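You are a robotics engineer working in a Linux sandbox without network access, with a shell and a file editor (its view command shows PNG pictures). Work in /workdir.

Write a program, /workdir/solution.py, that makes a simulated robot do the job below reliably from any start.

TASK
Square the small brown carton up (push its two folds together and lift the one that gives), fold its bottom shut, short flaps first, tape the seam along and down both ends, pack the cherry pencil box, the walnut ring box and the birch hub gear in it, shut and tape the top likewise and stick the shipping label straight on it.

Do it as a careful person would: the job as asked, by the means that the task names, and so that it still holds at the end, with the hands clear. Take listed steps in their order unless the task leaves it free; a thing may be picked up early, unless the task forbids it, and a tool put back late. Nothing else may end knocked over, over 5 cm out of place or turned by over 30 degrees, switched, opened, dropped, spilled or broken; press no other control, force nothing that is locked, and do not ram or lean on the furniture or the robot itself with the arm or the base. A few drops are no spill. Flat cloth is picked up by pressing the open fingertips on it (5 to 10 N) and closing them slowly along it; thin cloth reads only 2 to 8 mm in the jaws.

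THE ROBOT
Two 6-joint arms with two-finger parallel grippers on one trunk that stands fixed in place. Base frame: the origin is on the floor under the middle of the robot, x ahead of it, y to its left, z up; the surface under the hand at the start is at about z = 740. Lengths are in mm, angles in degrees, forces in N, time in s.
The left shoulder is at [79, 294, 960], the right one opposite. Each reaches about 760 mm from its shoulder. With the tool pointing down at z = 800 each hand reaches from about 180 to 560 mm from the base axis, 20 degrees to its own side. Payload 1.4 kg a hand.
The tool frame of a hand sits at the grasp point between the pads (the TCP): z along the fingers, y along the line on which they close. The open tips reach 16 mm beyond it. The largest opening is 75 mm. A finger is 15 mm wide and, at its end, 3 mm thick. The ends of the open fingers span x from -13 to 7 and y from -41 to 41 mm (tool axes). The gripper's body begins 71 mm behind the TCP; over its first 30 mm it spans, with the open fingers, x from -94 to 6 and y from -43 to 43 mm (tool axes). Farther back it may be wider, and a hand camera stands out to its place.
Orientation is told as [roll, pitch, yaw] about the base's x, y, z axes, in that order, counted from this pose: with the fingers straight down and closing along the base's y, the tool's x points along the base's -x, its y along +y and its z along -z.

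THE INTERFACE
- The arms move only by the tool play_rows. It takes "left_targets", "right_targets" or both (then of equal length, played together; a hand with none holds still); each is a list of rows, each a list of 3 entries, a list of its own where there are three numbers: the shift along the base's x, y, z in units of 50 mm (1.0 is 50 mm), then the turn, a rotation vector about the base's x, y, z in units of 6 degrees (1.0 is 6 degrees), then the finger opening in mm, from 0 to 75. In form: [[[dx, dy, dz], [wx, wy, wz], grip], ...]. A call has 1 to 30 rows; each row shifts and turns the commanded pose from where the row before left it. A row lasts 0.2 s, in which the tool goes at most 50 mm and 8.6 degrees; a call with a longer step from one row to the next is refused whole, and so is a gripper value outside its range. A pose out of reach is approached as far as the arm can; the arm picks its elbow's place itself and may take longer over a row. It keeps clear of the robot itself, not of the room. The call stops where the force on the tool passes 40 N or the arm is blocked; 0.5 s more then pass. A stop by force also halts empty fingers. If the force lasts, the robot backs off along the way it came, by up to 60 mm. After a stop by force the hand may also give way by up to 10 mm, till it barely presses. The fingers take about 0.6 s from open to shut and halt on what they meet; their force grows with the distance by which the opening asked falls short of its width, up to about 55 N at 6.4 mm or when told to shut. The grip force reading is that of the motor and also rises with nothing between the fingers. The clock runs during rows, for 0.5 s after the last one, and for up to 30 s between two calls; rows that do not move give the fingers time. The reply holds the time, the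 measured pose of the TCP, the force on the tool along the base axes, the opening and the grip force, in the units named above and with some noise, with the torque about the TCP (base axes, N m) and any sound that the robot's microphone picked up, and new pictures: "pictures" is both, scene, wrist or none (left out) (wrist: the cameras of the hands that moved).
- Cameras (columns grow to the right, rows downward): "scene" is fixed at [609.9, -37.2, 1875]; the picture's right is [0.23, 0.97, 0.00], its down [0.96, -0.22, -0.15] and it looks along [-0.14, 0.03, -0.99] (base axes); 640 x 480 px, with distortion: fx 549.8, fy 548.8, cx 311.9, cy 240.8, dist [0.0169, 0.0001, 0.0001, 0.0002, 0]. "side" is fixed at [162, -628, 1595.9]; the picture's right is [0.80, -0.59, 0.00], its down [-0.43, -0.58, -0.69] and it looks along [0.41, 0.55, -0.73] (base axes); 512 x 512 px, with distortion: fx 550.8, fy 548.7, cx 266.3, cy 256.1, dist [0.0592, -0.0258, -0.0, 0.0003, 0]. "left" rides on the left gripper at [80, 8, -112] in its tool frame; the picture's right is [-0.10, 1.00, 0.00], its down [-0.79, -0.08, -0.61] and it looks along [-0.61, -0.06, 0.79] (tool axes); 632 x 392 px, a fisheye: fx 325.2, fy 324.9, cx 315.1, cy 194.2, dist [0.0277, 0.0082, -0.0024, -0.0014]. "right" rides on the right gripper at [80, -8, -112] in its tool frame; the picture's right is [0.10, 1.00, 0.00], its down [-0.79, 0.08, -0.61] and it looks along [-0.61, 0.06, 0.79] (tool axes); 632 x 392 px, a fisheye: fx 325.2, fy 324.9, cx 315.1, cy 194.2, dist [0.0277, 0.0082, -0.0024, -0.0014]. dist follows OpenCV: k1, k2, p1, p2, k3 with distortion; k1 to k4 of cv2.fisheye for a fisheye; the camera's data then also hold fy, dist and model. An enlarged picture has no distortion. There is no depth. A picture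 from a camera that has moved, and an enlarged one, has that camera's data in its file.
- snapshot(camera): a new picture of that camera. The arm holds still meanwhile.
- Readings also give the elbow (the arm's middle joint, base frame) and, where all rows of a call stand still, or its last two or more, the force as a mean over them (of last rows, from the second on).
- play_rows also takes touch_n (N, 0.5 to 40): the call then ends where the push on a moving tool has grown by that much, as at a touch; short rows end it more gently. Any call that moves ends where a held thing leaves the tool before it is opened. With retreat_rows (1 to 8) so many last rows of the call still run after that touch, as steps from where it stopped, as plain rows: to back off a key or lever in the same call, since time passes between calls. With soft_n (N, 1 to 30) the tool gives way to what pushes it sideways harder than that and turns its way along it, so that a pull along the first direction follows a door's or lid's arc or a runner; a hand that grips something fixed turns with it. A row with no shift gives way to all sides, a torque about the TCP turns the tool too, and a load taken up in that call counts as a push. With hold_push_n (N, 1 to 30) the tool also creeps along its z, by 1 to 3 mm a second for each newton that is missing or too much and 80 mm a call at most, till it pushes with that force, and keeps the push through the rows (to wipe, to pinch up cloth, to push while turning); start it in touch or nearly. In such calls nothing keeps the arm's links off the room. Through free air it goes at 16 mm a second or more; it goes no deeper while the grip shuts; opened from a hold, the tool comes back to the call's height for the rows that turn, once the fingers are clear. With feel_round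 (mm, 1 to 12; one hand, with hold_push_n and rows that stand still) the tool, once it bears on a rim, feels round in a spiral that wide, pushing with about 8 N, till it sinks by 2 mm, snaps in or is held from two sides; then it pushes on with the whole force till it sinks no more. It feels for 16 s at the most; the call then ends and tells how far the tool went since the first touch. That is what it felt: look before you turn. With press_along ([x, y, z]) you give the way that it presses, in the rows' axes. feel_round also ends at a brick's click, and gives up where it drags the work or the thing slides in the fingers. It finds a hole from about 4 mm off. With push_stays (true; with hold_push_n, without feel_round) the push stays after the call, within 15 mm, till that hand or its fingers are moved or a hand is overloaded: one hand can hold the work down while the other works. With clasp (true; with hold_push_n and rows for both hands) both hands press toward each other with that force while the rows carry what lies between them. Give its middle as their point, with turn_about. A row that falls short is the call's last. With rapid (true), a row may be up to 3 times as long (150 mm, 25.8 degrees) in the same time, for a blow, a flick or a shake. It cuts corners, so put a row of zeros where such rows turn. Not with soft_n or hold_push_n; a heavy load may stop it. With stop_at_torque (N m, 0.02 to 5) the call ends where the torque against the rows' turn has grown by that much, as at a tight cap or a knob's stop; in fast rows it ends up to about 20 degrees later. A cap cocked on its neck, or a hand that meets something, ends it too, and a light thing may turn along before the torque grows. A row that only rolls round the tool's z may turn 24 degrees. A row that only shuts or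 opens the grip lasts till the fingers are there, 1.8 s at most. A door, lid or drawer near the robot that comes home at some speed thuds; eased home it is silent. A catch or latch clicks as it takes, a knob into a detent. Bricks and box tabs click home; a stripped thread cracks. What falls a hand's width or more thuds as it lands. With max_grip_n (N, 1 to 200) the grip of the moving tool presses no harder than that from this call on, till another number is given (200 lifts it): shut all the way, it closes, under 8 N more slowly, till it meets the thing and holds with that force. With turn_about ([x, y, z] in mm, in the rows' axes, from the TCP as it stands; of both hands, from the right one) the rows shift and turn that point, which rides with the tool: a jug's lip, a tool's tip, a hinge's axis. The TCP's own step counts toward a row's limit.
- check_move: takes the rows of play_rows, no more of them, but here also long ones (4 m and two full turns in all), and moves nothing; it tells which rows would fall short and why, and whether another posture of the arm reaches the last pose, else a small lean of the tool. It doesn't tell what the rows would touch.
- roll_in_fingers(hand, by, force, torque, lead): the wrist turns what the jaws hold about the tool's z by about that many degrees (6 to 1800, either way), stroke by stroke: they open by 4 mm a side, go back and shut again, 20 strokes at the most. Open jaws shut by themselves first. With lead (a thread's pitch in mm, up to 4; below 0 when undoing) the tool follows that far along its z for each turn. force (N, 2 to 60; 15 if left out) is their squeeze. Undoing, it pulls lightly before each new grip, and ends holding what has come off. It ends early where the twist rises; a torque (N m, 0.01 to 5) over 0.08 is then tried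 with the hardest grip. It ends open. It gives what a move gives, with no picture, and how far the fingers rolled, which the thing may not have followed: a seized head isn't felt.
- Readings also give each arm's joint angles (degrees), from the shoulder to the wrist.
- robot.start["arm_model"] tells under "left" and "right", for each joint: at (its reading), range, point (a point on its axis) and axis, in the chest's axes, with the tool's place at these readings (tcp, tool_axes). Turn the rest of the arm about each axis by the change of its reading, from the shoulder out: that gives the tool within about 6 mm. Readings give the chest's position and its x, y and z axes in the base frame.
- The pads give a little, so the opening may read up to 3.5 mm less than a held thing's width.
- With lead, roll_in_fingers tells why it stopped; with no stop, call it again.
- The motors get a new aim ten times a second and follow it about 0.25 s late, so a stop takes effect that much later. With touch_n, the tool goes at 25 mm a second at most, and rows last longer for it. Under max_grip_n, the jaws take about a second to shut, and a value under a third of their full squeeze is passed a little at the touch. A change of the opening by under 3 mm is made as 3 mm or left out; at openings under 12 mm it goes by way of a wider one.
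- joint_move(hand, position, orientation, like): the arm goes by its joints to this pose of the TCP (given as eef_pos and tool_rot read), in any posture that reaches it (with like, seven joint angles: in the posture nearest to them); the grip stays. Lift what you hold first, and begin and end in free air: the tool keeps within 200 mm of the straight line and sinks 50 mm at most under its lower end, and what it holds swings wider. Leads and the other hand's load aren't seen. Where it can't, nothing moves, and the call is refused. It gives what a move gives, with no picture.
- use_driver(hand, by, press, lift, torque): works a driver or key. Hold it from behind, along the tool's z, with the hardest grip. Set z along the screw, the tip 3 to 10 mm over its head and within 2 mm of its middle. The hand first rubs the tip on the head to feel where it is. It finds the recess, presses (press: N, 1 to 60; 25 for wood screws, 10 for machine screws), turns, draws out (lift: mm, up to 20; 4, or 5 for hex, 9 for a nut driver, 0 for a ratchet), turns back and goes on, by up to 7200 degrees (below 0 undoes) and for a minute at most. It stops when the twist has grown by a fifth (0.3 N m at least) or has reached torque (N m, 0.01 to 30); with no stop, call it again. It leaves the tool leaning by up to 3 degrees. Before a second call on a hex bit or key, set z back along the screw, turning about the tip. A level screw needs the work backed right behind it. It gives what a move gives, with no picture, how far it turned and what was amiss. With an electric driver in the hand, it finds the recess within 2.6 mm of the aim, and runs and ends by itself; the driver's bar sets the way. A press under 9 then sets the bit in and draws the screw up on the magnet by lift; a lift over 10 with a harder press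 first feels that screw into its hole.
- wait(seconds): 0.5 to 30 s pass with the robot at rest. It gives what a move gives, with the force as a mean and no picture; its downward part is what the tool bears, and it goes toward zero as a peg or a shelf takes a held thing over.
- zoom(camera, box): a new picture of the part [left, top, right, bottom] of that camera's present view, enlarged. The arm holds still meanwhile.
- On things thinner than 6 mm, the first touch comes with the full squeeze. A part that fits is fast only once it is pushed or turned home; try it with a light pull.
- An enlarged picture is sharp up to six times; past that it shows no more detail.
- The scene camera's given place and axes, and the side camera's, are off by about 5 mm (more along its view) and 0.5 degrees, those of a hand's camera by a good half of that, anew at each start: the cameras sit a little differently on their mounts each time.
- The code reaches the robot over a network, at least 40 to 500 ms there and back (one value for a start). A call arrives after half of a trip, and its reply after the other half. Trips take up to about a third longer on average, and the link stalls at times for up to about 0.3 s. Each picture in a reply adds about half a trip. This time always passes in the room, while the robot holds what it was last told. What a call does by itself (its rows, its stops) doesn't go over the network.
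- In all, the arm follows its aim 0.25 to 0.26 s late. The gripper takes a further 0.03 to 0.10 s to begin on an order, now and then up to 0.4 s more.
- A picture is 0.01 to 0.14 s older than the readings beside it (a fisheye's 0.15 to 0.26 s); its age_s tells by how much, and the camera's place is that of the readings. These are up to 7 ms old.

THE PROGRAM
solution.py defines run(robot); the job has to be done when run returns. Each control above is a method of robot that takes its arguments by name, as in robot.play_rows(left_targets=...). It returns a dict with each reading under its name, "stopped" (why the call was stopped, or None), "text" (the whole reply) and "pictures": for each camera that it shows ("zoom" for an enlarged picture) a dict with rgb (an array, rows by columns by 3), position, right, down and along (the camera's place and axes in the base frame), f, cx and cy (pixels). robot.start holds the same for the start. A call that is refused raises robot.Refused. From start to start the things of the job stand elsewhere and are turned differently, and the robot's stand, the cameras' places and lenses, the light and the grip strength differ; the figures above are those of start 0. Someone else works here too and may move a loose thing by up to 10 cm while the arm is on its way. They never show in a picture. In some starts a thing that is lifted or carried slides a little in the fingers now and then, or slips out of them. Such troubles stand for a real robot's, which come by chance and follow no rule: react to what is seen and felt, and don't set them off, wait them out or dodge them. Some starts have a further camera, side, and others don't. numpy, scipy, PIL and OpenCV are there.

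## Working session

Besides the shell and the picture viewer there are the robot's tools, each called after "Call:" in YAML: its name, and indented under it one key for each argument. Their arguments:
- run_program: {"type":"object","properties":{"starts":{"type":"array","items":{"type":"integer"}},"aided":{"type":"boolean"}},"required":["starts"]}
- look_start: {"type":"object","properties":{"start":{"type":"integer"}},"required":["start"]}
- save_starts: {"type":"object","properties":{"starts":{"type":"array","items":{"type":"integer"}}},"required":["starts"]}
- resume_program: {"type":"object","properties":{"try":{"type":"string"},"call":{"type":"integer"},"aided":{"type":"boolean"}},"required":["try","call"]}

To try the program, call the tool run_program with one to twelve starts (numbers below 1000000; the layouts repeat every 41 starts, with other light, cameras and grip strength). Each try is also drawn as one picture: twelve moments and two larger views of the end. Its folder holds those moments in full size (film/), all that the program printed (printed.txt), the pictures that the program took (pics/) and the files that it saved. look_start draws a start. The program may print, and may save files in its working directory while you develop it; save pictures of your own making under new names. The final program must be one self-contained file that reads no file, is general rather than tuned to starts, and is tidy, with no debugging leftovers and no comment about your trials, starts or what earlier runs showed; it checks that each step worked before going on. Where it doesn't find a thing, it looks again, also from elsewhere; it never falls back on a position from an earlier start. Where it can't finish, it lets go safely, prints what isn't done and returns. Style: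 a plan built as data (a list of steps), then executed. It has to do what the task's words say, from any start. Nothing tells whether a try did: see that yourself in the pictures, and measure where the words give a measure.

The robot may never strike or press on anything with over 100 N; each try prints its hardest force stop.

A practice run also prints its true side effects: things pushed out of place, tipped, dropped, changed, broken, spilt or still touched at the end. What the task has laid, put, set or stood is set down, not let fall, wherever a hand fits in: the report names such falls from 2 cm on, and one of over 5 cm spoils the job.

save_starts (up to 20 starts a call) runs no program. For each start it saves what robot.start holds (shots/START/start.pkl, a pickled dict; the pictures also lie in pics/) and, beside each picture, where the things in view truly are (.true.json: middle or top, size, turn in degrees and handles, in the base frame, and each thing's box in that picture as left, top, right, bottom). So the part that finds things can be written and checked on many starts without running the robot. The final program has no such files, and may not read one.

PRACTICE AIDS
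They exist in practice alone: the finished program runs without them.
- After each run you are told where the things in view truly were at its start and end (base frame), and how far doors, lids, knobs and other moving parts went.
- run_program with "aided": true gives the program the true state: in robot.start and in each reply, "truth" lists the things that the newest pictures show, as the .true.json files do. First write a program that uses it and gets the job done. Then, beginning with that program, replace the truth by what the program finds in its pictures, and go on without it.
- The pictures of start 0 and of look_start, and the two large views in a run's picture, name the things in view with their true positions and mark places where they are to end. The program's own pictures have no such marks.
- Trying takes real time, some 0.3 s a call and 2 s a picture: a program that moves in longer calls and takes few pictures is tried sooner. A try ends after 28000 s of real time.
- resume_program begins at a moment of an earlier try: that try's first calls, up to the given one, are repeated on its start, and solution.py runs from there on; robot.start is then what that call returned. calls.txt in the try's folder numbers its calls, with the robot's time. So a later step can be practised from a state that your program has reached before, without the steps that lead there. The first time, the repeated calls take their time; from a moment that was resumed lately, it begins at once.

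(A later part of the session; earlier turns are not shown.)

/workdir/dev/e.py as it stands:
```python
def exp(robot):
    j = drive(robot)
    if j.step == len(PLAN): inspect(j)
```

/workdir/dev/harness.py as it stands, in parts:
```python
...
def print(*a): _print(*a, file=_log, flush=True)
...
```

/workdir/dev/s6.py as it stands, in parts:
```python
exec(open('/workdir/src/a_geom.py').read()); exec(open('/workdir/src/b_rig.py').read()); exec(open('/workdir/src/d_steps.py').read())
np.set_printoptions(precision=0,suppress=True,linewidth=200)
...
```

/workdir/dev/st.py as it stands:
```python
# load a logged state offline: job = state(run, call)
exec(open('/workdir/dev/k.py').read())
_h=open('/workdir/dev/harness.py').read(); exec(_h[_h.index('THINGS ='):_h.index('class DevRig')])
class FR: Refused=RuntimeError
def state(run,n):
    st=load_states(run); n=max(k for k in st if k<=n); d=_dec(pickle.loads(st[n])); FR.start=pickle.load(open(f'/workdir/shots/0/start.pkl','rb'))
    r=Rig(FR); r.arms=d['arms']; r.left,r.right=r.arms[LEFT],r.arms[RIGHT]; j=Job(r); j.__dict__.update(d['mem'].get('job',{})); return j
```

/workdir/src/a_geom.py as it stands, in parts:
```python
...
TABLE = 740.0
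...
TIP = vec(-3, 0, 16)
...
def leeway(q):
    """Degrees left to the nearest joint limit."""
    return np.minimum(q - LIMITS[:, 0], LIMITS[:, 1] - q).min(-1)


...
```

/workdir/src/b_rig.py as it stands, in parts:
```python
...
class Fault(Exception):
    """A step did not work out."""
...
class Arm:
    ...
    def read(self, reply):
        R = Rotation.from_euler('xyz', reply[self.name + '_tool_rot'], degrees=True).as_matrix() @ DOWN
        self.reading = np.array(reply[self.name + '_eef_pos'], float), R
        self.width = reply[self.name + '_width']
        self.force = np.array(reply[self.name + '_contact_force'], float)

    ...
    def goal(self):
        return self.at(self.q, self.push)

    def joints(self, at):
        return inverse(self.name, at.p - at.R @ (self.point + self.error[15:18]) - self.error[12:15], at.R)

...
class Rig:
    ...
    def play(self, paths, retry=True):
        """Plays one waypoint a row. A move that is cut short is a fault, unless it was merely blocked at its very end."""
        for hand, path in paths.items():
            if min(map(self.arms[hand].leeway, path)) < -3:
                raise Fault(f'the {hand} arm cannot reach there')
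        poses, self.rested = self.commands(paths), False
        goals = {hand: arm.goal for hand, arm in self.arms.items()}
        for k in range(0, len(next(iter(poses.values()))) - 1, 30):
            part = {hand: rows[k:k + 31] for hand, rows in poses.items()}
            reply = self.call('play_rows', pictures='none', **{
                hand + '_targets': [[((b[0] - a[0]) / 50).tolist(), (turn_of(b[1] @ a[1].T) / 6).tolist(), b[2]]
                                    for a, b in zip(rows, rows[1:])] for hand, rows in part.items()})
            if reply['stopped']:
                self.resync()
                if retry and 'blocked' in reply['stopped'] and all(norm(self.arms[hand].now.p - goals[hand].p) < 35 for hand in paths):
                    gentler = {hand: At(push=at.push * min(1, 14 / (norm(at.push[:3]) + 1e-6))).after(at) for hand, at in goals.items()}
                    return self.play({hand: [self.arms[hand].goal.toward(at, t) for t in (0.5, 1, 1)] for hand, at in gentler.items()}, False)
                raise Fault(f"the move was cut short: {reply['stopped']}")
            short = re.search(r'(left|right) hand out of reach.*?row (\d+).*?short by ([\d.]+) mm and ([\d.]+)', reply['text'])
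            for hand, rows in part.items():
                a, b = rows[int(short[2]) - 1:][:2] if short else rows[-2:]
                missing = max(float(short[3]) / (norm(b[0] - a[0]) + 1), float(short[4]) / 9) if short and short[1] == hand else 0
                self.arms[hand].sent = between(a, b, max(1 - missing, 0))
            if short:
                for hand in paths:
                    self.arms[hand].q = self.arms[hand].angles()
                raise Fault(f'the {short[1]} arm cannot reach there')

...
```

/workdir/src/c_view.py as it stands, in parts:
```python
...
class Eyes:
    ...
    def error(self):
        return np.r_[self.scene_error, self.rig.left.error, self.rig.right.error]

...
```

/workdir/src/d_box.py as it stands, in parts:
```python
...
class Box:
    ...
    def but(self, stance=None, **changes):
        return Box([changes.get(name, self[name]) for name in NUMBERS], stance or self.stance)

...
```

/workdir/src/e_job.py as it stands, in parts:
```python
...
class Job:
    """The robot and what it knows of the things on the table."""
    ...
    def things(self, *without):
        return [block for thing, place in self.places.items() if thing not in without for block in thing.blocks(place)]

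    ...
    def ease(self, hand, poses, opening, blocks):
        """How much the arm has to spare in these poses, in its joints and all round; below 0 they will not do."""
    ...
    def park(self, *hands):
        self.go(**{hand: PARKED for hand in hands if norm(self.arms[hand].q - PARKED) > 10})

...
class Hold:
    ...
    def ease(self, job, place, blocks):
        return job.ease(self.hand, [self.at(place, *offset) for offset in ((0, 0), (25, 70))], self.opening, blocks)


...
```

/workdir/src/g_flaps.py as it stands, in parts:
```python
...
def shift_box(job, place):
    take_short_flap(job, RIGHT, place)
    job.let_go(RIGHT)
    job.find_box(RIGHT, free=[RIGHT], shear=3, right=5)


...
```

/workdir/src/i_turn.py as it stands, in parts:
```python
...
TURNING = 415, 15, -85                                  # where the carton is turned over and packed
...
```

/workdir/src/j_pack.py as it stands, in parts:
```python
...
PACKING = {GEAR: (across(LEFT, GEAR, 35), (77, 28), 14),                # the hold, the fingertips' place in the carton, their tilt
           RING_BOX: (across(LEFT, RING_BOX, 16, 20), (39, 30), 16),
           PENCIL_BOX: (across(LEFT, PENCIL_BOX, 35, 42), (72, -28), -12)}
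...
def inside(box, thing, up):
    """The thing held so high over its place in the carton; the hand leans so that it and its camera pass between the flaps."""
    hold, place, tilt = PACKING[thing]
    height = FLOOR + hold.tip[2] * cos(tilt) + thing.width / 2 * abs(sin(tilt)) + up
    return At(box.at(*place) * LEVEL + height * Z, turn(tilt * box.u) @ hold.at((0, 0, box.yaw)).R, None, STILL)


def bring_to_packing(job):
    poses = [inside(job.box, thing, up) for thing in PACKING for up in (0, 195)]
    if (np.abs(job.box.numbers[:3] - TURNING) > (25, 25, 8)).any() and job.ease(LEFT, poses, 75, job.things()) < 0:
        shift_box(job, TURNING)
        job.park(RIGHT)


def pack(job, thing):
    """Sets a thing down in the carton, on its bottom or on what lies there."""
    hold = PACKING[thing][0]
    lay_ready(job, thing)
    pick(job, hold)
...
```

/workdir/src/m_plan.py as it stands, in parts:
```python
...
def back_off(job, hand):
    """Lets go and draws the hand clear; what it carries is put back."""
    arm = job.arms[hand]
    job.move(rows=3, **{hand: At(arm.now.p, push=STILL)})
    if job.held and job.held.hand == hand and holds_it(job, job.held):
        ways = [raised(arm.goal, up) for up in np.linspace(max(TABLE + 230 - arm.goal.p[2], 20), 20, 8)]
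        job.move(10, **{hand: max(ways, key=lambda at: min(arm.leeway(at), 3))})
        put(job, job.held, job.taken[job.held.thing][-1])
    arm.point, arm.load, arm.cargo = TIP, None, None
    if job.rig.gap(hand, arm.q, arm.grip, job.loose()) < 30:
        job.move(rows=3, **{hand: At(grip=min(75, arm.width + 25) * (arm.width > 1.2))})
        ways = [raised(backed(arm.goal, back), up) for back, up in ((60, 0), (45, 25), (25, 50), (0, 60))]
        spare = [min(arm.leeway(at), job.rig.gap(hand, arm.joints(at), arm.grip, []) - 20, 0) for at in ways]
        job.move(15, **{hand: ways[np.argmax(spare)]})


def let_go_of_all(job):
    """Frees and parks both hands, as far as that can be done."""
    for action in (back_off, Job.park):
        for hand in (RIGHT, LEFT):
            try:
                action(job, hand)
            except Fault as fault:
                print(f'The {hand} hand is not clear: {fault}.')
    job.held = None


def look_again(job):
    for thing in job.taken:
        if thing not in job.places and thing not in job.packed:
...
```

```bash
cd /workdir; cat > dev/a14.py <<'E'
exec(open('/workdir/dev/st.py').read())
for run,c in (('102_start62',519),('102_start65',470),('102_start46',500)):
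    j=state(run,c); print(run,j.box.numbers, j.left.error[:6], j.left.error[12:18])
    for th in PACKING:
        print(' ',th.name)
        for pl in ((415,15,-85),(415,15,-90),(400,25,-85),(430,15,-85),(430,0,-85),(440,0,-85),(440,-10,-87),(440,-10,-92),(400,40,-85),(385,30,-85),(385,30,-75)):
            b=j.box.but(x=pl[0],y=pl[1],yaw=pl[2]); ps=[inside(b,th,u) for u in (0,110,195)]
            print('   ',pl,[round(float(j.left.leeway(p)),1) for p in ps], round(float(j.ease(LEFT,ps,75,[])),1), np.round(j.left.joints(ps[2])))
    break
E
python3 dev/a14.py; grep -n "def leeway" -A8 src/a_geom.py; grep -n "def inverse" -A32 src/a_geom.py
```

```text
102_start62 [439.3   8.2 -89.1  90.4   2.2   2.3   2.    1.1] [ 0.3  0.  -0.2 -0.4  0.7 -4.5] [-2.9 -2.2  1.2  2.1 -2.1 -0.2]
  hub gear
    (415, 15, -85) [71.5, 64.0, 46.3] 37.7 [ 40.  32.  72.  41.  75. -45.]
    (415, 15, -90) [69.2, 62.5, 44.8] 36.2 [ 40.  32.  72.  43.  72. -49.]
    (400, 25, -85) [72.1, 66.4, 48.6] 40.0 [ 40.  27.  79.  39.  75. -44.]
    (430, 15, -85) [69.5, 62.0, 44.2] 35.5 [ 39.  35.  68.  43.  74. -46.]
    (430, 0, -85) [67.7, 59.3, 43.0] 34.4 [ 40.  37.  63.  45.  75. -44.]
    (440, 0, -85) [64.7, 56.1, 39.8] 30.6 [ 40.  40.  60.  46.  74. -45.]
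    (440, -10, -87) [62.3, 53.5, 36.5] 27.3 [ 40.  42.  56.  48.  74. -46.]
    (440, -10, -92) [62.2, 53.3, 36.1] 26.9 [ 40.  42.  56.  50.  71. -50.]
    (400, 40, -85) [71.0, 67.0, 49.2] 40.6 [ 39.  25.  82.  38.  74. -46.]
    (385, 30, -85) [69.3, 68.3, 50.4] 41.8 [ 41.  24.  84.  37.  75. -44.]
    (385, 30, -75) [69.4, 70.2, 52.3] 43.7 [ 41.  24.  84.  35.  81. -35.]
  ring box
    (415, 15, -85) [62.1, 41.8, 21.8] 13.2 [ 43.  40.  52.  66.  91. -45.]
    (415, 15, -90) [62.6, 42.3, 22.5] 13.9 [ 43.  39.  54.  65.  89. -49.]
    (400, 25, -85) [65.1, 44.6, 25.4] 16.8 [ 43.  34.  61.  62.  91. -44.]
    (430, 15, -85) [60.1, 39.9, 18.9] 10.3 [ 41.  44.  45.  69.  90. -46.]
    (430, 0, -85) [56.6, 37.9, 15.2] 6.6 [ 43.  49.  37.  72.  91. -45.]
    (440, 0, -85) [53.4, 36.3, 7.9] -1.3 [ 42.  53.  28.  77.  90. -45.]
    (440, -10, -87) [50.9, 34.9, -6.4] -56.6 [ 43.  60.  13.  84.  90. -46.]
    (440, -10, -92) [52.2, 35.6, 2.9] -6.3 [ 43.  56.  23.  79.  88. -51.]
    (400, 40, -85) [66.7, 45.9, 27.1] 18.4 [ 42.  31.  66.  61.  90. -46.]
    (385, 30, -85) [67.3, 46.4, 27.6] 19.0 [ 44.  30.  67.  60.  91. -44.]
    (385, 30, -75) [65.8, 45.1, 26.2] 17.6 [ 44.  32.  65.  61.  95. -35.]
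  pencil box
    (415, 15, -85) [54.9, 39.0, 19.5] 10.9 [ 38.  41.  52.  68.  58. -38.]
    (415, 15, -90) [53.5, 34.9, 15.0] 6.4 [ 38.  43.  49.  73.  56. -44.]
    (400, 25, -85) [54.9, 42.0, 23.3] 14.7 [ 38.  36.  62.  64.  58. -38.]
    (430, 15, -85) [54.5, 35.9, 15.2] 6.6 [ 37.  46.  44.  72.  57. -39.]
    (430, 0, -85) [54.5, 35.1, 13.2] 4.5 [ 38.  50.  37.  74.  58. -38.]
    (440, 0, -85) [50.7, 32.7, 7.1] -2.1 [ 37.  55.  27.  80.  57. -39.]
    (440, -10, -87) [47.3, 30.1, -7.2] -57.4 [ 38.  62.  13.  88.  57. -40.]
    (440, -10, -92) [45.1, 25.5, -8.9] -59.1 [ 38.  62.  11.  93.  56. -45.]
    (400, 40, -85) [54.4, 42.1, 23.6] 15.0 [ 36.  33.  65.  64.  57. -40.]
    (385, 30, -85) [55.1, 44.6, 26.2] 17.6 [ 39.  31.  69.  61.  58. -37.]
    (385, 30, -75) [58.7, 51.5, 33.2] 24.6 [ 38.  29.  72.  54.  61. -27.]
131:def leeway(q):
132-    """Degrees left to the nearest joint limit."""
133-    return np.minimum(q - LIMITS[:, 0], LIMITS[:, 1] - q).min(-1)
134-
135-
136-def hand_balls(hand, opening):
137-    """Balls (x, y, z, radius) in tool axes that cover the gripper and its camera."""
138-    finger = [(-3, 2, 10, 6), (-8, 4, -8, 11), (-12, 7, -32, 17), (-38, 7, -45, 14),
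139-              (-12, 9, -58, 18), (-44, 9, -60, 16), (-74, 9, -62, 13)]
91:def inverse(hand, p, R):
92-    """Joint angles for TCP poses (any leading shape); the elbow reads straight where out of reach."""
93-    s = SIDE[hand]
94-    x, z = R[..., 0], R[..., 2]
95-    w = p - HAND * z - OFFSET * x - vec(60, 300 * s, 960)
96-    az = atan2(w[..., 1], w[..., 0])
97-    pitch = atan2(-z[..., 2], z[..., 0] * cos(az) + z[..., 1] * sin(az))
98-    out = np.hypot(w[..., 0], w[..., 1]) - 20 - WRIST * cos(pitch)
99-    up = w[..., 2] + WRIST * sin(pitch)
100-    c = (out ** 2 + up ** 2 - UPPER ** 2 - FORE ** 2) / (2 * UPPER * FORE)
101-    bend = np.degrees(np.arccos(np.clip(c, -1, 1)))
102-    q2 = atan2(out, up) - atan2(FORE * sin(bend), UPPER + FORE * cos(bend))
103-    q3 = bend + FORE_BEND - 50 * np.maximum(c - 1, 0)
104-    q5 = 90 + s * np.degrees(np.arcsin(np.clip(z[..., 1] * cos(az) - z[..., 0] * sin(az), -1, 1)))
105-    n = np.stack([sin(pitch) * cos(az), sin(pitch) * sin(az), cos(pitch)], -1)
106-    q6 = -s * atan2((x * np.cross(n, z)).sum(-1), -(x * n).sum(-1))
107-    return np.stack([-s * az, q2, q3, wrap(pitch - q2 - q3 + 90), q5, q6], -1)
108-
109-
110-def forward(hand, q):
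111-    """TCP, tool axes, and a point on each joint's axis with that axis."""
112-    s = SIDE[hand]
113-    q = np.asarray(q, float)[..., None]
114-    q1, q2, q3, q4, q5, q6 = (q[..., k, :] for k in range(6))
115-    out = cos(q1) * X - s * sin(q1) * Y
116-    side = np.cross(Z, out)
117-    pitch = q2 + q3 + q4 - 90
118-    link, n = cos(pitch) * out - sin(pitch) * Z, sin(pitch) * out + cos(pitch) * Z
119-    base = vec(60, 300 * s, 960) + 0 * out
120-    shoulder = base + 20 * out
121-    elbow = shoulder + UPPER * (sin(q2) * out + cos(q2) * Z)
122-    wrist = elbow + FORE * (sin(q2 + q3 - FORE_BEND) * out + cos(q2 + q3 - FORE_BEND) * Z)
123-    centre = wrist + WRIST * link
```

```bash
cd /workdir; sed -n 340,385p runs/102_start75/log.txt | sed 's/er=\[[^]]*\]//' | cut -c1-200; sed -n 1,153p src/k_label.py; grep -E "^ *7(1[5-9]|2[0-8]) " runs/102_start75/calls.txt | cut -c1-200
```

```text
    C [480.0, 5.0, 792.0] yaw -40.0 tilt 90 bbf=90 fbf=90 lbf=90 btf=90 ftf=90 ltf=90 rtf=90 bw=92 lw=88
== [668] 20 lay the tape gun down t=None
== [679] 21 see that the top stays shut t=1071.6
[684] fit True [430.1 -57.6 -39.7 92.7 90 89.9 90.2 89.8] d=[-0.7 0.7 -0.5 -0.7] cnt=[[187, 173], [104, 98]] |s|=1.0 err [-3.7 -1.6 1.5] 0.3
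    C [480.0, 5.0, 792.0] yaw -40.0 tilt 90 bbf=90 fbf=90 lbf=90 btf=90 ftf=90 ltf=90 rtf=90 bw=92 lw=88
== [685] 22 put the tape gun back t=1080.0
[689] tape gun True [382.2 -423.5 32.7] d=[-1.1 0.7 0] cnt=[[61, 43], [76, 76]] |s|=0.5 true [383.0, -421.0, 769.0] 32.0
[693] tape gun True [382.4 -423 32.7] d=[0.2 0.5 -0] cnt=[[51, 35], [73, 73]] |s|=0.8 true [383.0, -421.0, 769.0] 32.0
[696] grip t=1098.4
    r p=[346.7 -467 749.5] e=[1.1 0.4 0.5]  F=[-0.5 0.3 4.9] w=21.8 q=[-33  27 124  23  76 -64]
== [704] 23 take the label off the feeder t=1111.8
[706] fit True [430.3 -57.8 -39.6 92.3 90 90 90.1 89.8] d=[0.2 -0.2 0.1 -0.4] cnt=[[203, 185]] |s|=0.3 err [-3.3 -2 1.5] 0.4
    C [480.0, 5.0, 792.0] yaw -40.0 tilt 90 bbf=90 btf=90 ftf=90 ltf=90 rtf=90 bw=92 lw=88 rw=88
[710] label True [592.1 -306.5 4.9] d=[1.6 1.5 0.2] cnt=[[66, 66], [63, 63]] |s|=1.3 true [593.0, -303.0, 815.0] -86.0
[716] label True [592.2 -306.3 4.9] d=[0.1 0.2 -0] cnt=[[66, 66], [79, 79]] |s|=2.4 true [593.0, -303.0, 815.0] -86.0
   [724] >> ['stopped in row 2 (right hand): the force on the tool passed its limit at 40 N (the readings are from after the stop); the commanded pose is now the measured one']
Could not take the label off the feeder: the move was cut short: stopped in row 2 (right hand): the force on the tool passed its limit at 40 N (the readings are from after the stop); the commanded pos
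[741] fit True [430.2 -57.8 -39.6 92.1 86.9 84.8 83.8 88.3] d=[-0 0 0 -0.2] cnt=[[203, 181], [125, 117], [185, 166]] |s|=0.7 err [-3.1 -2.2 1.5] 0.4
    C [480.0, 5.0, 792.0] yaw -40.0 tilt 90 bbf=90 rbf=90 btf=90 ftf=90 ltf=90 rtf=90 bw=92 rw=88
[743] label False [592.2 -306.3 4.9] d=[0 0 0] cnt=[[4, 0]] |s|=0.0 true [362.0, -349.0, 1008.0] 170.0
== [743] 24 lay the label on the carton t=None
[747] fit True [430.5 -57.7 -39.9 92 86.5 84.7 83.9 89] d=[0.2 0.1 -0.3 -0] cnt=[[81, 75], [97, 93]] |s|=1.2 err [-2.6 -2.3 1.5] 0.1
    C [480.0, 5.0, 792.0] yaw -40.0 tilt 90 bbf=90 fbf=90 lbf=90 btf=90 ftf=90 ltf=90 rtf=90 bw=92 lw=88 rw=88
[755] pinned t=1198.9
    l p=[488.8 -28.7 851.8] e=[4.9 -0.7 0.3]  F=[1.8 -1.5 12.4] w=0.0 q=[ 26  46  78  25  43 -51]
    r p=[422.6 -6.6 853.7] e=[2.5 -3.2 2.4]  F=[1.9 -0.5 2.5] w=0.0 q=[ 62  46  94  18 157 -16]
    C [480.0, 6.0, 792.0] yaw -40.0 tilt 90 fbf=90 lbf=90 rbf=90 btf=90 ftf=90 ltf=90 rtf=90 bw=92 lw=88 rw=88
[759] out t=1204.0
    l p=[488.6 -29 851.7] e=[4.7 -1 0.2]  F=[0 0.4 13.2] w=0.0 q=[ 26  46  78  25  43 -51]
    r p=[387.7 23.2 854.3] e=[2.3 -2.4 -1]  F=[-0.1 -5.8 0.8] w=9.9 q=[ 68  50  84  37 158  -2]
    C [480.0, 6.0, 792.0] yaw -40.0 tilt 90 fbf=90 lbf=90 rbf=90 btf=90 ftf=90 ltf=90 rtf=90 bw=92 lw=88 rw=88
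== [767] 25 press the label down t=None
[771] dab t=1226.2
    r p=[428.6 -15.7 844.9] e=[-0.9 0.3 -0.8]  F=[-0.7 0.4 8.7] w=13.9 q=[ 37  31  93  32  85 -11]
    C [480.0, 6.0, 792.0] yaw -40.0 tilt 90 bbf=90 fbf=90 lbf=90 rbf=90 btf=90 ftf=90 ltf=90 rtf=90 bw=92 lw=88
[776] dab t=1232.0
    r p=[458.8 -40.2 844.8] e=[0.3 0.4 -0.9]  F=[-0.4 -0.5 7.6] w=13.9 q=[ 32  33  89  34  83 -16]
    C [480.0, 6.0, 792.0] yaw -40.0 tilt 90 bbf=90 fbf=90 rbf=90 btf=90 ftf=90 ltf=90 rtf=90 bw=92 lw=88 rw=88
[781] dab t=1237.8
    r p=[488.1 -66.1 844.3] e=[0.7 -0.9 -1.4]  F=[0 0.9 8.9] w=13.9 q=[ 27  36  85  36  81 -20]
    C [480.0, 6.0, 792.0] yaw -40.0 tilt 90 bbf=90 fbf=90 lbf=90 rbf=90 btf=90 ftf=90 ltf=90 rtf=90 bw=92 rw=88
[788] fit True [429.3 -58.1 -39.6 92.4 86.5 84.6 83.9 88.6] d=[-1.1 -0.4 0.3 0.3] cnt=[[200, 181]] |s|=0.3 err [-3.4 -2.2 1.5] 0.4
    C [479.0, 5.0, 792.0] yaw -40.0 tilt 90 bbf=90 rbf=90 btf=90 ftf=90 ltf=90 rtf=90 bw=92 rw=88
The label is 0.7 degrees off straight.
== [788] 26 draw the hands clear t=None
== [788] END t=None

# ----------------------------------------------------------------------------- the label

def on_label(middle, yaw, along, up, grip, pitch, swing, side):
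    """The fingers on a label's end. It lies along the heading yaw, and slopes down from them by the pitch."""
    ahead, across = cos(pitch) * heading(yaw) - sin(pitch) * Z, heading(yaw + 90)
    return At(middle + along * heading(yaw) + up * Z,
              aim(cos(swing) * ahead + sin(swing) * across, side * (cos(swing) * across - sin(swing) * ahead)), grip, STILL)


def peeling(place, pitch, *hold):
    """The way to the label's free end on the feeder, up with that end as the shutting fingers bend it, and off."""
    def at(along, up, grip, steeper=0):
        return on_label(LABEL.model(place)[0].c, place[2], along, up, grip, pitch + steeper, *hold)

    bending = [at(-19 - 25 * cos(t * pitch), 25 * sin(t * pitch), grip) for t, grip in ((0, 34), (0.5, 24), (1, 14))]
    return [backed(at(-44, 25, 34, 7), 60), backed(bending[0], 35), *bending, at(-34, 30, 0, 7), at(-18, 65, 0, 17), at(-18, 130, 0, 17)]


def laying(box, across, turned, pitch, *hold):
    """The way down with the hanging label: its far end lands first and stays, the rest follows. Then the way out."""
    def at(along, up, grip):
        return on_label(box.at(0, across, BOARD / 2), box.yaw + turned, along, up, grip, pitch, *hold)

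    lands, ends = 100 * sin(pitch + 13), 25 * sin(pitch) - 4
    heights = 150, lands + 15, lands - 5, (lands + ends) / 2, ends + 10, ends
    return [at(57 - np.sqrt(100 ** 2 - min(up, lands) ** 2), up, 0) for up in heights] + [at(-88, ends + 4, 10), at(-95, 70, 10)]


def pinning(box, across, turned, up=0, push=STILL):
    """The left fingertips on the label's far half."""
    return At(box.at(0, across + 22, BOARD / 2 + 6 + up) + 22 * heading(box.yaw + turned), tool(-90, 54), 0, push)


def way_to_take(job, hold):
    """How easily the label is taken by this hold, and at which pitch."""
    return max((min(job.ease(RIGHT, peeling(job.places[LABEL], pitch, *hold), 30, job.blocks(LABEL)), 8) - 0.1 * abs(pitch - 26), pitch)
               for pitch in range(7, 43, 7))


def way_to_lay(job, hold):
    """How easily the label is laid by this hold, and on which flap, which way round and at which pitch."""
    def ease(across, turned, pitch):
        path, pin = laying(job.box, across, turned, pitch, *hold), pinning(job.box, across, turned)
        apart = gap_between(arm_balls(RIGHT, job.right.joints(path[5]), 10) * (1, 1, 1, 1.5), arm_balls(LEFT, job.left.joints(pin)))
        return min(job.ease(RIGHT, path, 30, job.things() + job.walls()), apart / 2 - 19, 8) - 0.1 * abs(pitch - 26)

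    return max((ease(*way), way) for way in itertools.product((-35, 35), (0, 180), (23, 30, 37, 44)))


def label_on_feeder(job):
    feeder = job.places[LABEL]
    seen = job.fit_thing([job.eyes.look(around=LABEL.model(feeder)[0].c, size=350)], LABEL, 0.7)
    found, job.places[LABEL] = job.places[LABEL], feeder
    return seen and norm(found - feeder) < 20


def carry_label(job):
    """Brings the label over the carton; returns on which flap, which way round and at which pitch to lay it."""
    swing, side = hold = job.label_hold
    way = way_to_lay(job, hold)[1]
    job.right.cargo = np.array([(*(TIP + out * vec(-side * sin(swing), 0, cos(swing))), 42) for out in (25, 65)])
    job.go(right=laying(job.box, *way, *hold)[0])
    return way


def take_label(job):
    """Pinches the label's free end and peels it off; it is too thin to feel, so the feeder must be seen empty."""
    if job.label_hold and job.right.width < 1.2 and not label_on_feeder(job):
        return
    job.find_box(free=HANDS, shear=2)
    ease, hold = max((min(way_to_take(job, hold)[0], way_to_lay(job, hold)[0]) - abs(hold[0]) / 30, hold)
                     for hold in itertools.product(range(-50, 51, 10), (-1, 1)))
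    if ease < -12:
        raise Fault('the label is out of reach')
    pitch = way_to_take(job, hold)[1]
    job.go(right=peeling(job.places[LABEL], pitch, *hold)[0])
    for k, speed in ((1, 15), (2, 6)):
        job.move(speed, right=peeling(job.find(LABEL, RIGHT), pitch, *hold)[k])
        job.rig.settle(RIGHT)
    path, job.label_hold = peeling(job.places[LABEL], pitch, *hold), hold
    job.move(3, rows=3, right=path[3:5])
    job.move(rows=5, right=At(grip=0)); job.rig.show('label pinched', [RIGHT])
    job.move(6, right=path[5:7])
    job.move(15, right=path[7])
    job.rig.show('label', [RIGHT]); job.rig.seen(); job.rig.dlook(RIGHT, 0, 0, 'label')
    carry_label(job)
    if label_on_feeder(job):
        raise Fault('the fingers missed the label')


def lay_label(job):
    """The glue clings to the lower finger, so the left hand pins the label down while the right draws away."""
    for _ in range(3):
        across, turned, pitch = carry_label(job)
        before = job.box
        box = job.find_box(RIGHT, shear=2)
        if norm(box.middle - before.middle) < 30:
            break
    path = laying(box, across, turned, pitch, *job.label_hold)
    job.move(10, right=path[1])
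    job.rig.settle(RIGHT)
    job.move(5, right=path[2:6])
    job.right.cargo, job.label = None, vec(*box.at(0, across)[:2], box.yaw)
    with contextlib.suppress(Fault):
        job.go(left=backed(pinning(box, across, turned, 15), 45))
        job.move(10, left=[pinning(box, across, turned, 15), pinning(box, across, turned, 3)])
        job.move(rows=4, left=pinning(box, across, turned, 0, -12 * Z))
    job.rig.show('pinned'); job.rig.seen(); job.rig.dlook('side', box.at(), 330, 'pinned')
    job.move(rows=4, right=raised(path[5], 3, 10))
    job.move(4, right=path[6]); job.rig.show('out'); job.rig.seen(); job.rig.dlook('side', box.at(), 330, 'out')
    job.move(rows=3, left=At(push=STILL))
    job.move(10, right=path[7], left=raised(backed(job.left.goal, 45), 15))
    job.park(*HANDS)
    find_label(job)


def label_on_top(job, place):
    return [lying(*place, (114, 76, 0.4), job.box.at(0, 0, BOARD / 2)[2])]


def find_label(job):
    model = partial(label_on_top, job)

    def fits(views):
        guesses = [search([view], model, [job.label + a * Z for a in range(-30, 31, 6)], grid(80, 5), paleness, 5)[1] for view in views]
        found = job.eyes.locate(views, model, guesses, (8, 8, 5), kind=paleness)
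        job.label = job.label if found is None else found
        return found is not None

    job.seek('label', fits, model(job.label)[0].c, 360, (), [RIGHT])


def press_label(job):
    """Presses the label on all along with two fingertips, and measures how straight it lies."""
    def dab(along, up, force=0):
        u = heading(wrap(job.label[2], 180))
        return At(label_on_top(job, job.label)[0].c + along * u + up * Z,
                  aim(tan(25) * np.cross(Z, u) - Z, -np.cross(Z, u)), 14, -force * Z)

    if job.attempt:
        find_label(job)
    job.go(right=dab(-38, 60))
    for along in (-38, 0, 38):
        job.move(15, right=dab(along, 20))
        job.move(5, right=dab(along, 2))
        job.move(rows=4, right=dab(along, 0, 8)); job.rig.show('dab', [RIGHT]); job.rig.seen()
        job.move(rows=3, right=dab(along, 20))
    job.move(right=dab(38, 70))
    job.park(RIGHT)
    find_label(job)
    askew = wrap(job.label[2] - job.find_box(free=HANDS, shear=2).yaw, 180)
    print(f'The label is {abs(askew):.1f} degrees off straight.')
715 1129.3 s zoom
716 1129.6 s snapshot
717 1133.9 s play_rows
718 1135.2 s wait
719 1136.1 s play_rows
720 1137.5 s wait
721 1138.4 s play_rows
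722 1139.7 s wait
723 1141.6 s play_rows
724 1142.6 s play_rows
725 1143.5 s joint_move
726 1144.3 s joint_move
727 1145.6 s play_rows
728 1146.9 s play_rows
```

```bash
cd /workdir; python3 - <<'E'
import re
def sub(f,a,b):
    s=open(f).read(); assert s.count(a)==1,(f,a,s.count(a)); open(f,'w').write(s.replace(a,b))
sub('src/j_pack.py','''def bring_to_packing(job):
    poses = [inside(job.box, thing, up) for thing in PACKING for up in (0, 195)]
    if (np.abs(job.box.numbers[:3] - TURNING) > (25, 25, 8)).any() and job.ease(LEFT, poses, 75, job.things()) < 0:
        shift_box(job, TURNING)
        job.park(RIGHT)
''','''def bring_to_packing(job):
    """Shifts the carton unless the left hand gets into it, also if it has been nudged away a little."""
    def poses(box):
        return [inside(box, thing, up) for thing in PACKING if thing not in job.packed for up in (0, 195)]

    nudged = job.box.but(x=job.box['x'] + 7, y=job.box['y'] - 16)
    far_off = (np.abs(job.box.numbers[:3] - TURNING) > (25, 25, 8)).any()
    if min(map(job.left.leeway, poses(nudged))) < 2 or far_off and job.ease(LEFT, poses(job.box), 75, job.things()) < 0:
        shift_box(job, TURNING + (-10, 5, 0))
        job.park(RIGHT)
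''')
sub('src/m_plan.py','''np.linspace(max(TABLE + 230 - arm.goal.p[2], 20), 20, 8)]''','''np.linspace(max(TABLE + 230 - arm.goal.p[2], 0), 0, 8)]''')
sub('src/m_plan.py','''    arm.point, arm.load, arm.cargo = TIP, None, None
''','''    if job.held and job.held.hand == hand:
        job.held = None
    arm.point, arm.load, arm.cargo = TIP, None, None
''')
sub('src/m_plan.py','''    """Frees and parks both hands, as far as that can be done."""
    for action in (back_off, Job.park):
        for hand in (RIGHT, LEFT):
            try:
                action(job, hand)
            except Fault as fault:
                print(f'The {hand} hand is not clear: {fault}.')
    job.held = None


def look_again(job):
''','''    """Frees and parks both hands, as far as that can be done; once more if a thing is still held."""
    for _ in range(2):
        for action, hand in itertools.product((back_off, Job.park), (RIGHT, LEFT)):
            try:
                action(job, hand)
            except Fault as fault:
                print(f'The {hand} hand is not clear: {fault}.')
        if not job.held:
            break


def look_again(job):
    if job.held:
        raise Fault(f'the {job.held.thing.name} cannot be set down')
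''')
sub('src/b_rig.py','''        for hand, path in paths.items():
            if min(map(self.arms[hand].leeway, path)) < -3:
                raise Fault(f'the {hand} arm cannot reach there')
''','''        for hand, path in paths.items():
            arm = self.arms[hand]
            if min(map(arm.leeway, path)) < min(-3, arm.leeway(arm.now) - 2):
                raise Fault(f'the {hand} arm cannot reach there')
''')
E
cat src/h_tape.py; cat src/d_box.py
```

```text
# ----------------------------------------------------------------------------- the tape gun

ROLLER, ROLLER_RADIUS = vec(141.5, -50.5, 31), 12.0
WALL, TOP = LENGTH / 2 + BOARD + ROLLER_RADIUS, BOARD / 2 + ROLLER_RADIUS      # where its middle is as it rolls
DROOP = 1.1                                             # degrees by which the hanging gun tips more than is seen
LEG = 47                                                # how far the tape goes down each end
FOR_TURNING = [Hold(RIGHT, GUN, (x, -17.5, z), tool(0, lean), worth=worth) for x, z, lean, worth in
               ((-60, 8, 32, 25), (-55, 9, 16, 15), (-59, 13, 0, 8), (-77, 13, -12, 2))]
FOR_TAPING = Hold(RIGHT, GUN, (-47, -17.5, 9), aim(tan(15) * X - Z, X))


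def place_for_gun(job, hold):
    """The place nearest to the gun's own where the right hand can leave it by this hold and take it for taping."""
    home, others = job.taken[GUN][0], job.blocks(GUN)
    places = [shift + a * Z + home for shift in grid(165, 15) for a in range(0, 91, 6)]

    def cost(place):
        return norm((place - home) * LEVEL + (turn(place[2] * Z) - turn(home[2] * Z)) @ GUN.middle) + (place - home)[2] / 4

    for place in sorted(places, key=cost):
        if min(h.ease(job, place, []) for h in (FOR_TAPING, hold)) > 3:
            balls = GUN.cover(place)
            if (min(block.gap(balls) for block in others) > 15 and job.margin(balls[:, :3]).min() > 10
                    and min(h.ease(job, place, others) for h in (FOR_TAPING, hold)) > 3):
                return place
    raise Fault('there is no room to turn the tape gun')


def turn_gun(job):
    """Turns the gun on the table, since the wrist cannot roll far enough to take it for taping as it lies."""
    if FOR_TAPING.ease(job, job.places[GUN], job.blocks(GUN)) < 3:
        hold = pick(job, *FOR_TURNING)
        put(job, hold, place_for_gun(job, hold))
        job.park(RIGHT)


def return_gun(job):
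    home = with_room(job, GUN, job.taken[GUN][0])
    if norm(job.places[GUN] - job.taken[GUN][0]) > 20:
        ease = [min(hold.ease(job, home, job.blocks(GUN)), 0) for hold in FOR_TURNING]
        put(job, pick(job, *(hold for hold, e in zip(FOR_TURNING, ease) if e > max(ease) - 4)), home)
        job.park(RIGHT)


def slipped_gun(slip):
    """The hold for taping once the gun has shifted and tipped in the fingers; as it tips it also slides out a little."""
    return FOR_TAPING.slipped(slip[:3] + 0.57 * slip[3] * X, slip[3] * Y)


def gun_in_fingers(job, guess, spread):
    """How far the right hand's camera sees the gun to be from where the hold has it."""
    view, (tcp, R) = job.eyes.look(RIGHT, at_cargo=True), job.right.pose()

    def model(slip):
        hold = slipped_gun(slip)
        return [Block(tcp + R @ hold.in_hand(block.c), 2 * block.half, R @ hold.R.T @ block.axes) for block in GUN.shape]

    s, _, ((shown, on_edge),) = fit([view], model, guess, spread, np.zeros((6, 0)), GUN.kind)
    job.rig.gunlog(view, model, guess + spread * s, shown, on_edge)
    if on_edge < max(12, 0.4 * shown):
        raise Fault('the tape gun is not to be seen in the fingers')
    return guess + spread * s


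def take_gun(job):
    """Hangs the gun beside the carton. The roller must lie flat to lay the tape, so any slip on the way is measured."""
    job.park(RIGHT)
    grasp(job, FOR_TAPING)
    before = gun_in_fingers(job, np.zeros(4), vec(4, 3, 3, 0.3))
    job.right.point = lift(job, FOR_TAPING).in_hand(ROLLER)
    job.go(right=rolling(job, WALL + 35, 45, 0, STILL))
    check_hold(job, FOR_TAPING)
    slip = gun_in_fingers(job, before, vec(1, 0.5, 0.3, 5)) - before
    job.held = slipped_gun(slip + (0, 0, 0, DROOP))
    job.right.point = job.held.in_hand(ROLLER)
    if abs(slip[3]) > 15 or norm(slip[:3]) > 15:
        raise Fault('the tape gun has slipped in the fingers')


def rolling(job, along, up, lean=0, push=None, rocked=(0, 0, 0)):
    """The gun hanging over the seam with its roller here, its handle leaning toward the left end."""
    box = job.box
    across = box.w if up > 0 else box.s
    down = sin(lean) * np.cross(across, Z) - cos(lean) * Z
    return At(box.at(along, 0, up), turn(vec(*rocked)) @ aim(-across, down) @ job.held.R, None, push)


def roll(job, speed, *poses):
    job.move(speed, right=[rolling(job, *pose) for pose in poses])


def press_roller(job, along, up, lean, push):
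    """Presses the roller on a face and rocks it until the tape takes; returns by how much it is rocked then.
    Where it comes to rest tells how far off it was believed to be."""
    arm, way = job.right, unit(push)
    ahead = np.cross(job.box.w, way)
    for k, angle in enumerate((0, 3, -3, 6, -6, 0)):
        at = rolling(job, along, up, lean, push * (1 + 0.3 * (k > 0)), angle * ahead)
        at.p = at.p + k * ahead
        if arm.leeway(at) > 0 or not angle:
            job.move(rows=4, right=at)
            job.rig.rest()
        if 'rip' in job.rig.heard:
            break
    beyond = (arm.now.p - at.p) @ way
    print('   beyond', k, beyond, arm.now.p - at.p)
    if abs(beyond) > 22:
        raise Fault('the roller does not bear on the carton')
    arm.point = arm.point - beyond * way @ arm.now.R
    return angle * ahead


def on_far_edge(box, up=0, push=STILL):
    return At(box.at(-62, 56, 5 + up), aim(tan(52) * box.u - tan(37) * box.w - Z, -box.u), 0, push)


def start_tape(job):
    push = -6 * job.box.u
    job.rig.heard.clear()
    roll(job, 15, (WALL + 22, 0), (WALL + 18, -LEG))
    job.rig.settle(RIGHT)
    roll(job, 5, (WALL + 2, -LEG))
    rocked = press_roller(job, WALL, -LEG, 0, push)
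    roll(job, 6, (WALL, 7 - LEG, 0, push, rocked), (WALL, -7, 0, push, rocked)); job.see('wall')
    if 'rip' not in job.rig.heard:
        raise Fault('the tape does not take')


def start_afresh(job):
    """After a strip has failed, the flaps are held shut again and a new one is started."""
    if job.attempt:
        shut = min(job.box[NEAR], job.box[FAR]) > 75
        for action in ((press_long_flaps,) if shut else FOLDING) + (take_gun, start_tape):
            action(job)


def tape_top(job):
    box = job.box
    job.move(rows=2, right=At(push=STILL))
    job.rig.heard.clear()
    roll(job, 5, (WALL + 1, 6), (WALL - 7, TOP + 2), (WALL - 21, TOP + 2)); job.where('over')
    rocked = press_roller(job, WALL - 21, TOP, 0, -7 * Z)
    roll(job, 8, (WALL - 28, TOP, 0, -7 * Z, rocked), (45, TOP, 0, -9 * Z, rocked)); job.see('top')
    job.move(rows=3, left=At(push=STILL))
    job.move(15, left=[raised(job.left.goal, 25), on_far_edge(box, 25)])
    job.move(6, left=on_far_edge(box))
    job.move(rows=4, left=on_far_edge(box, 0, -17 * Z)); job.rig.show('edge'); job.rig.seen()
    roll(job, 10, (-30, TOP, 25, -7 * Z, rocked), (22 - WALL, TOP, 50, -6 * Z, rocked)); job.see('end',-90)


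def tape_left_end(job):
    push = 5.5 * job.box.u
    job.move(rows=2, right=At(push=STILL))
    job.rig.heard.discard('rip')
    roll(job, 5, (7 - WALL, TOP + 2, 55), (-WALL - 3, 5, 55), (-WALL - 2, -10, 55)); job.where('round')
    rocked = press_roller(job, -WALL, -10, 55, push); job.see('left',-110)
    job.rig.seen()
    if 'snap' in job.rig.heard:
        raise Fault('the tape has been cut too soon')
    roll(job, 6, (-WALL, -17, 55, push, rocked), (-WALL, -LEG, 55, push, rocked)); job.see('down',-110)


def cut_tape(job):
    """Tips the gun until its blade bites."""
    u = job.box.u
    job.rig.heard.clear()
    for lean in (22, 12, 4):
        roll(job, 6, (-WALL, -LEG - 2, lean + 20, 2.5 * u), (-WALL - 3, -LEG - 3, lean + 11, u), (-WALL - 12, -LEG - 3, lean, STILL)); job.where('22')
        roll(job, 12, (-WALL - 35, 7 - LEG, lean - 7))
        if 'snap' in job.rig.heard:
            roll(job, 12, (-WALL - 35, 0, 15)); job.rig.seen()
            return
    raise Fault('the tape is not cut')


def lay_gun_down(job):
    job.move(rows=3, left=At(push=STILL))
    job.draw_back(LEFT, 70)
    job.box = job.box.but(**dict.fromkeys(NUMBERS[4:], 90))
    job.park(LEFT)
    put(job, job.held, job.taken[GUN][-1])
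    job.park(RIGHT)


def check_shut(job):
    """Flaps that have sprung half open hardly change the outline from above, so a hand looks from low down."""
    hand = HANDS[job.attempt % 2]
    job.look_from_elsewhere(hand, job.box.at(), [], height=(20, 40))
    box = job.find_box(hand, free=[hand], states=[{NEAR: a, FAR: a} for a in (90, 48)], shear=2, near=2, far=2)
    job.park(hand)
    if max(box[NEAR], box[FAR]) < 70:
        raise Fault('the flaps have sprung open')
    job.box = box.but(**dict.fromkeys(NUMBERS[4:], 90))

# ----------------------------------------------------------------------------- the carton

LENGTH, WIDTH, HEIGHT, FLAP, BOARD = 220.0, 150.0, 101.0, 76.0, 3.0
STEP = 4.0                                              # the short flaps hinge so far below the long ones
LYING, ON_FLAPS, UPRIGHT = 'lying', 'on its flaps', 'upright'
NEAR, FAR = 'near', 'far'
NUMBERS = 'x', 'y', 'yaw', 'shear', LEFT, RIGHT, NEAR, FAR


class Box:
    """The carton: its place, its heading from the left end to the right, the angle at its near left
    corner, and how far each flap on the rim is folded. Lying, its rim faces the robot."""

    def __init__(self, numbers, stance):
        self.numbers, self.stance = np.array(numbers, float), stance
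        x, y, self.yaw, self.shear = self.numbers[:4]
        self.u, self.w, self.up = heading(self.yaw), heading(self.yaw + 90), Z
        if stance == LYING:
            self.w, self.up = Z, -self.w
            self.middle = vec(x, y, TABLE + BOARD + WIDTH / 2 * sin(self.shear))
        else:
            self.middle = vec(x, y, TABLE + HEIGHT / 2 + (FLAP if stance == ON_FLAPS else BOARD))
        self.s = cos(self.shear) * self.u + sin(self.shear) * self.w

    def __getitem__(self, name):
        return self.numbers[NUMBERS.index(name)]

    def but(self, stance=None, **changes):
        return Box([changes.get(name, self[name]) for name in NUMBERS], stance or self.stance)

    def at(self, along=0, across=0, up=0):
        """A point measured from the middle of the rim."""
        return self.middle + along * self.u + across * self.w + (up + HEIGHT / 2) * self.up

    def crease(self, flap):
        """The middle of a flap's crease, the direction of the crease, and the way inward."""
        sign = 1 if flap in (LEFT, NEAR) else -1
        if flap in HANDS:
            inward = sign * np.cross(self.s, self.up)
            return self.at(-sign * LENGTH / 2, 0, -STEP) - BOARD / 2 * inward, self.s, inward
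        return self.at() - sign * (WIDTH * self.s + BOARD * self.w) / 2, self.u, sign * self.w

    def plates(self):
        plates, lower = [], 0 if self.stance == UPRIGHT else FLAP
        for flap in NUMBERS[4:]:
            hinge, along, inward = self.crease(flap)
            length, height = (WIDTH, HEIGHT - 2 * STEP) if flap in HANDS else (LENGTH, HEIGHT)
            folded = cos(self[flap]) * self.up + sin(self[flap]) * inward
            for way, size in ((-self.up, (length + 2, BOARD, height + lower)), (folded, (length - 2, BOARD, FLAP))):
                plates.append(Block(hinge + size[2] / 2 * way, size, np.c_[along, np.cross(way, along), way]))
        return plates

    def bulk(self):
        """One block round it all."""
        axes = np.c_[self.u, self.w, self.up]
        points = np.vstack([plate.corners() for plate in self.plates()]) @ axes
        return Block(axes @ (points.max(0) + points.min(0)) / 2, np.ptp(points, axis=0), axes)


def flat_box(x, y, yaw):
    return Box((x, y, yaw, 2, 0, 0, 0, 0), LYING)
```

```bash
cd /workdir; cat dev/x.sh; grep -n "\.show(\|\.seen(\|dlook\|gunlog\|ringlog\|job\.see(\|job\.where(\|\.hung(\|print(\|\.last\b\|sketch\|DRY\|verbose" src/*.py | cut -c1-230
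```

```text
#!/bin/bash
cd /workdir; cat src/[a-z]_*.py dev/harness.py dev/e.py > solution.py; python3 -m py_compile solution.py
src/c_view.py:295:        self.last = s, covariance, counts
src/d_things.py:8:    def __init__(self, name, kind, shape, bulk=None, balls=None, width=0, weight=0, middle=(0, 0, 0), period=360, sketch=None):
src/d_things.py:11:        self.sketch = sketch or shape
src/d_things.py:18:        return set_down(self.sketch, *place)
src/d_things.py:47:             balls=[(0, 0, 10, 29)], width=53, weight=0.2, middle=(0, 0, 8), period=30, sketch=drum((0, 0, 8), 24, 16, n=3))
src/e_job.py:239:        job.rig.show('grip', [hand])
src/f_form.py:46:        job.move(rows=4, **touching(places[0], 0, -7 * Z)); job.rig.show('pressed')
src/f_form.py:47:        job.move(10, **together(*map(dragging, places, places[1:]))); job.rig.show('slid')
src/f_form.py:51:                job.move(10, **{hand: At(job.arms[hand].goal.p + np.clip(lag, -20, 20)) for hand, lag in lags.items()}); job.rig.show('more')
src/f_form.py:87:        print('touch', hand, job.eyes.touched(hand, TABLE))
src/f_form.py:90:    job.rig.show('pushed')
src/f_form.py:97:    job.rig.show('up'); job.rig.seen()
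src/f_form.py:125:    job.rig.show('pinch')
src/f_form.py:155:        job.rig.show('squeezed'); job.rig.seen()
src/g_flaps.py:20:    job.rig.show('pinch', [hand])
src/g_flaps.py:33:    job.rig.seen()
src/g_flaps.py:56:    job.rig.seen()
src/g_flaps.py:94:    job.rig.show('92'); job.rig.seen()
src/g_flaps.py:96:    job.rig.show('156'); job.rig.seen()
src/g_flaps.py:141:    job.rig.show('far'); job.rig.seen()
src/g_flaps.py:158:        job.rig.show(f'push {force} skew 0')
src/g_flaps.py:170:    job.rig.show('near 27'); job.rig.seen()
src/g_flaps.py:173:        job.rig.show(f'near {angles[-1]}'); job.rig.seen()
src/g_flaps.py:192:        job.rig.show(f'far {angles[-1]}'); job.rig.seen()
src/g_flaps.py:197:    job.rig.show('held')
src/h_tape.py:60:    job.rig.gunlog(view, model, guess + spread * s, shown, on_edge)
src/h_tape.py:107:    print('   beyond', k, beyond, arm.now.p - at.p)
src/h_tape.py:125:    roll(job, 6, (WALL, 7 - LEG, 0, push, rocked), (WALL, -7, 0, push, rocked)); job.see('wall')
src/h_tape.py:142:    roll(job, 5, (WALL + 1, 6), (WALL - 7, TOP + 2), (WALL - 21, TOP + 2)); job.where('over')
src/h_tape.py:144:    roll(job, 8, (WALL - 28, TOP, 0, -7 * Z, rocked), (45, TOP, 0, -9 * Z, rocked)); job.see('top')
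src/h_tape.py:148:    job.move(rows=4, left=on_far_edge(box, 0, -17 * Z)); job.rig.show('edge'); job.rig.seen()
src/h_tape.py:149:    roll(job, 10, (-30, TOP, 25, -7 * Z, rocked), (22 - WALL, TOP, 50, -6 * Z, rocked)); job.see('end',-90)
src/h_tape.py:156:    roll(job, 5, (7 - WALL, TOP + 2, 55), (-WALL - 3, 5, 55), (-WALL - 2, -10, 55)); job.where('round')
src/h_tape.py:157:    rocked = press_roller(job, -WALL, -10, 55, push); job.see('left',-110)
src/h_tape.py:158:    job.rig.seen()
src/h_tape.py:161:    roll(job, 6, (-WALL, -17, 55, push, rocked), (-WALL, -LEG, 55, push, rocked)); job.see('down',-110)
src/h_tape.py:169:        roll(job, 6, (-WALL, -LEG - 2, lean + 20, 2.5 * u), (-WALL - 3, -LEG - 3, lean + 11, u), (-WALL - 12, -LEG - 3, lean, STILL)); job.where('22')
src/h_tape.py:172:            roll(job, 12, (-WALL - 35, 0, 15)); job.rig.seen()
src/i_turn.py:30:    job.move(rows=5, **pivots(held, height, rolls, force=CLASP)); job.hung('clasp')
src/i_turn.py:35:    job.move(12, 4, **together(*poses)); job.hung('carry')
src/i_turn.py:41:    job.move(5, **pivots(TURNING, height - 3, rolls, force=CLASP - 1)); job.hung('down')
src/i_turn.py:64:    print('   tape', hand, low * 100, high * 100)
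src/j_pack.py:98:        job.move(8, left=inside(box, thing, up)); job.rig.show(f'in {up}', [LEFT]); job.rig.seen()
src/j_pack.py:99:    job.move(6, left=inside(box, thing, 1)); job.rig.show('down', [LEFT]); job.rig.seen(); job.rig.dlook('side', job.box.at(), 330, 'in')
src/j_pack.py:108:    job.move(10, left=inside(box, thing, 185)); job.rig.seen()
src/k_label.py:83:    job.move(rows=5, right=At(grip=0)); job.rig.show('label pinched', [RIGHT])
src/k_label.py:86:    job.rig.show('label', [RIGHT]); job.rig.seen(); job.rig.dlook(RIGHT, 0, 0, 'label')
src/k_label.py:109:    job.rig.show('pinned'); job.rig.seen(); job.rig.dlook('side', box.at(), 330, 'pinned')
src/k_label.py:111:    job.move(4, right=path[6]); job.rig.show('out'); job.rig.seen(); job.rig.dlook('side', box.at(), 330, 'out')
src/k_label.py:147:        job.move(rows=4, right=dab(along, 0, 8)); job.rig.show('dab', [RIGHT]); job.rig.seen()
src/k_label.py:153:    print(f'The label is {abs(askew):.1f} degrees off straight.')
src/m_plan.py:79:                print(f'The {hand} hand is not clear: {fault}.')
src/m_plan.py:105:            print(f'Could not {step.text}: {fault}.')
src/m_plan.py:114:            print('Not done: ' + '; '.join(step.text for step in PLAN[done:]) + '.')
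src/m_plan.py:116:    print('The carton is packed, taped and labelled.')
```

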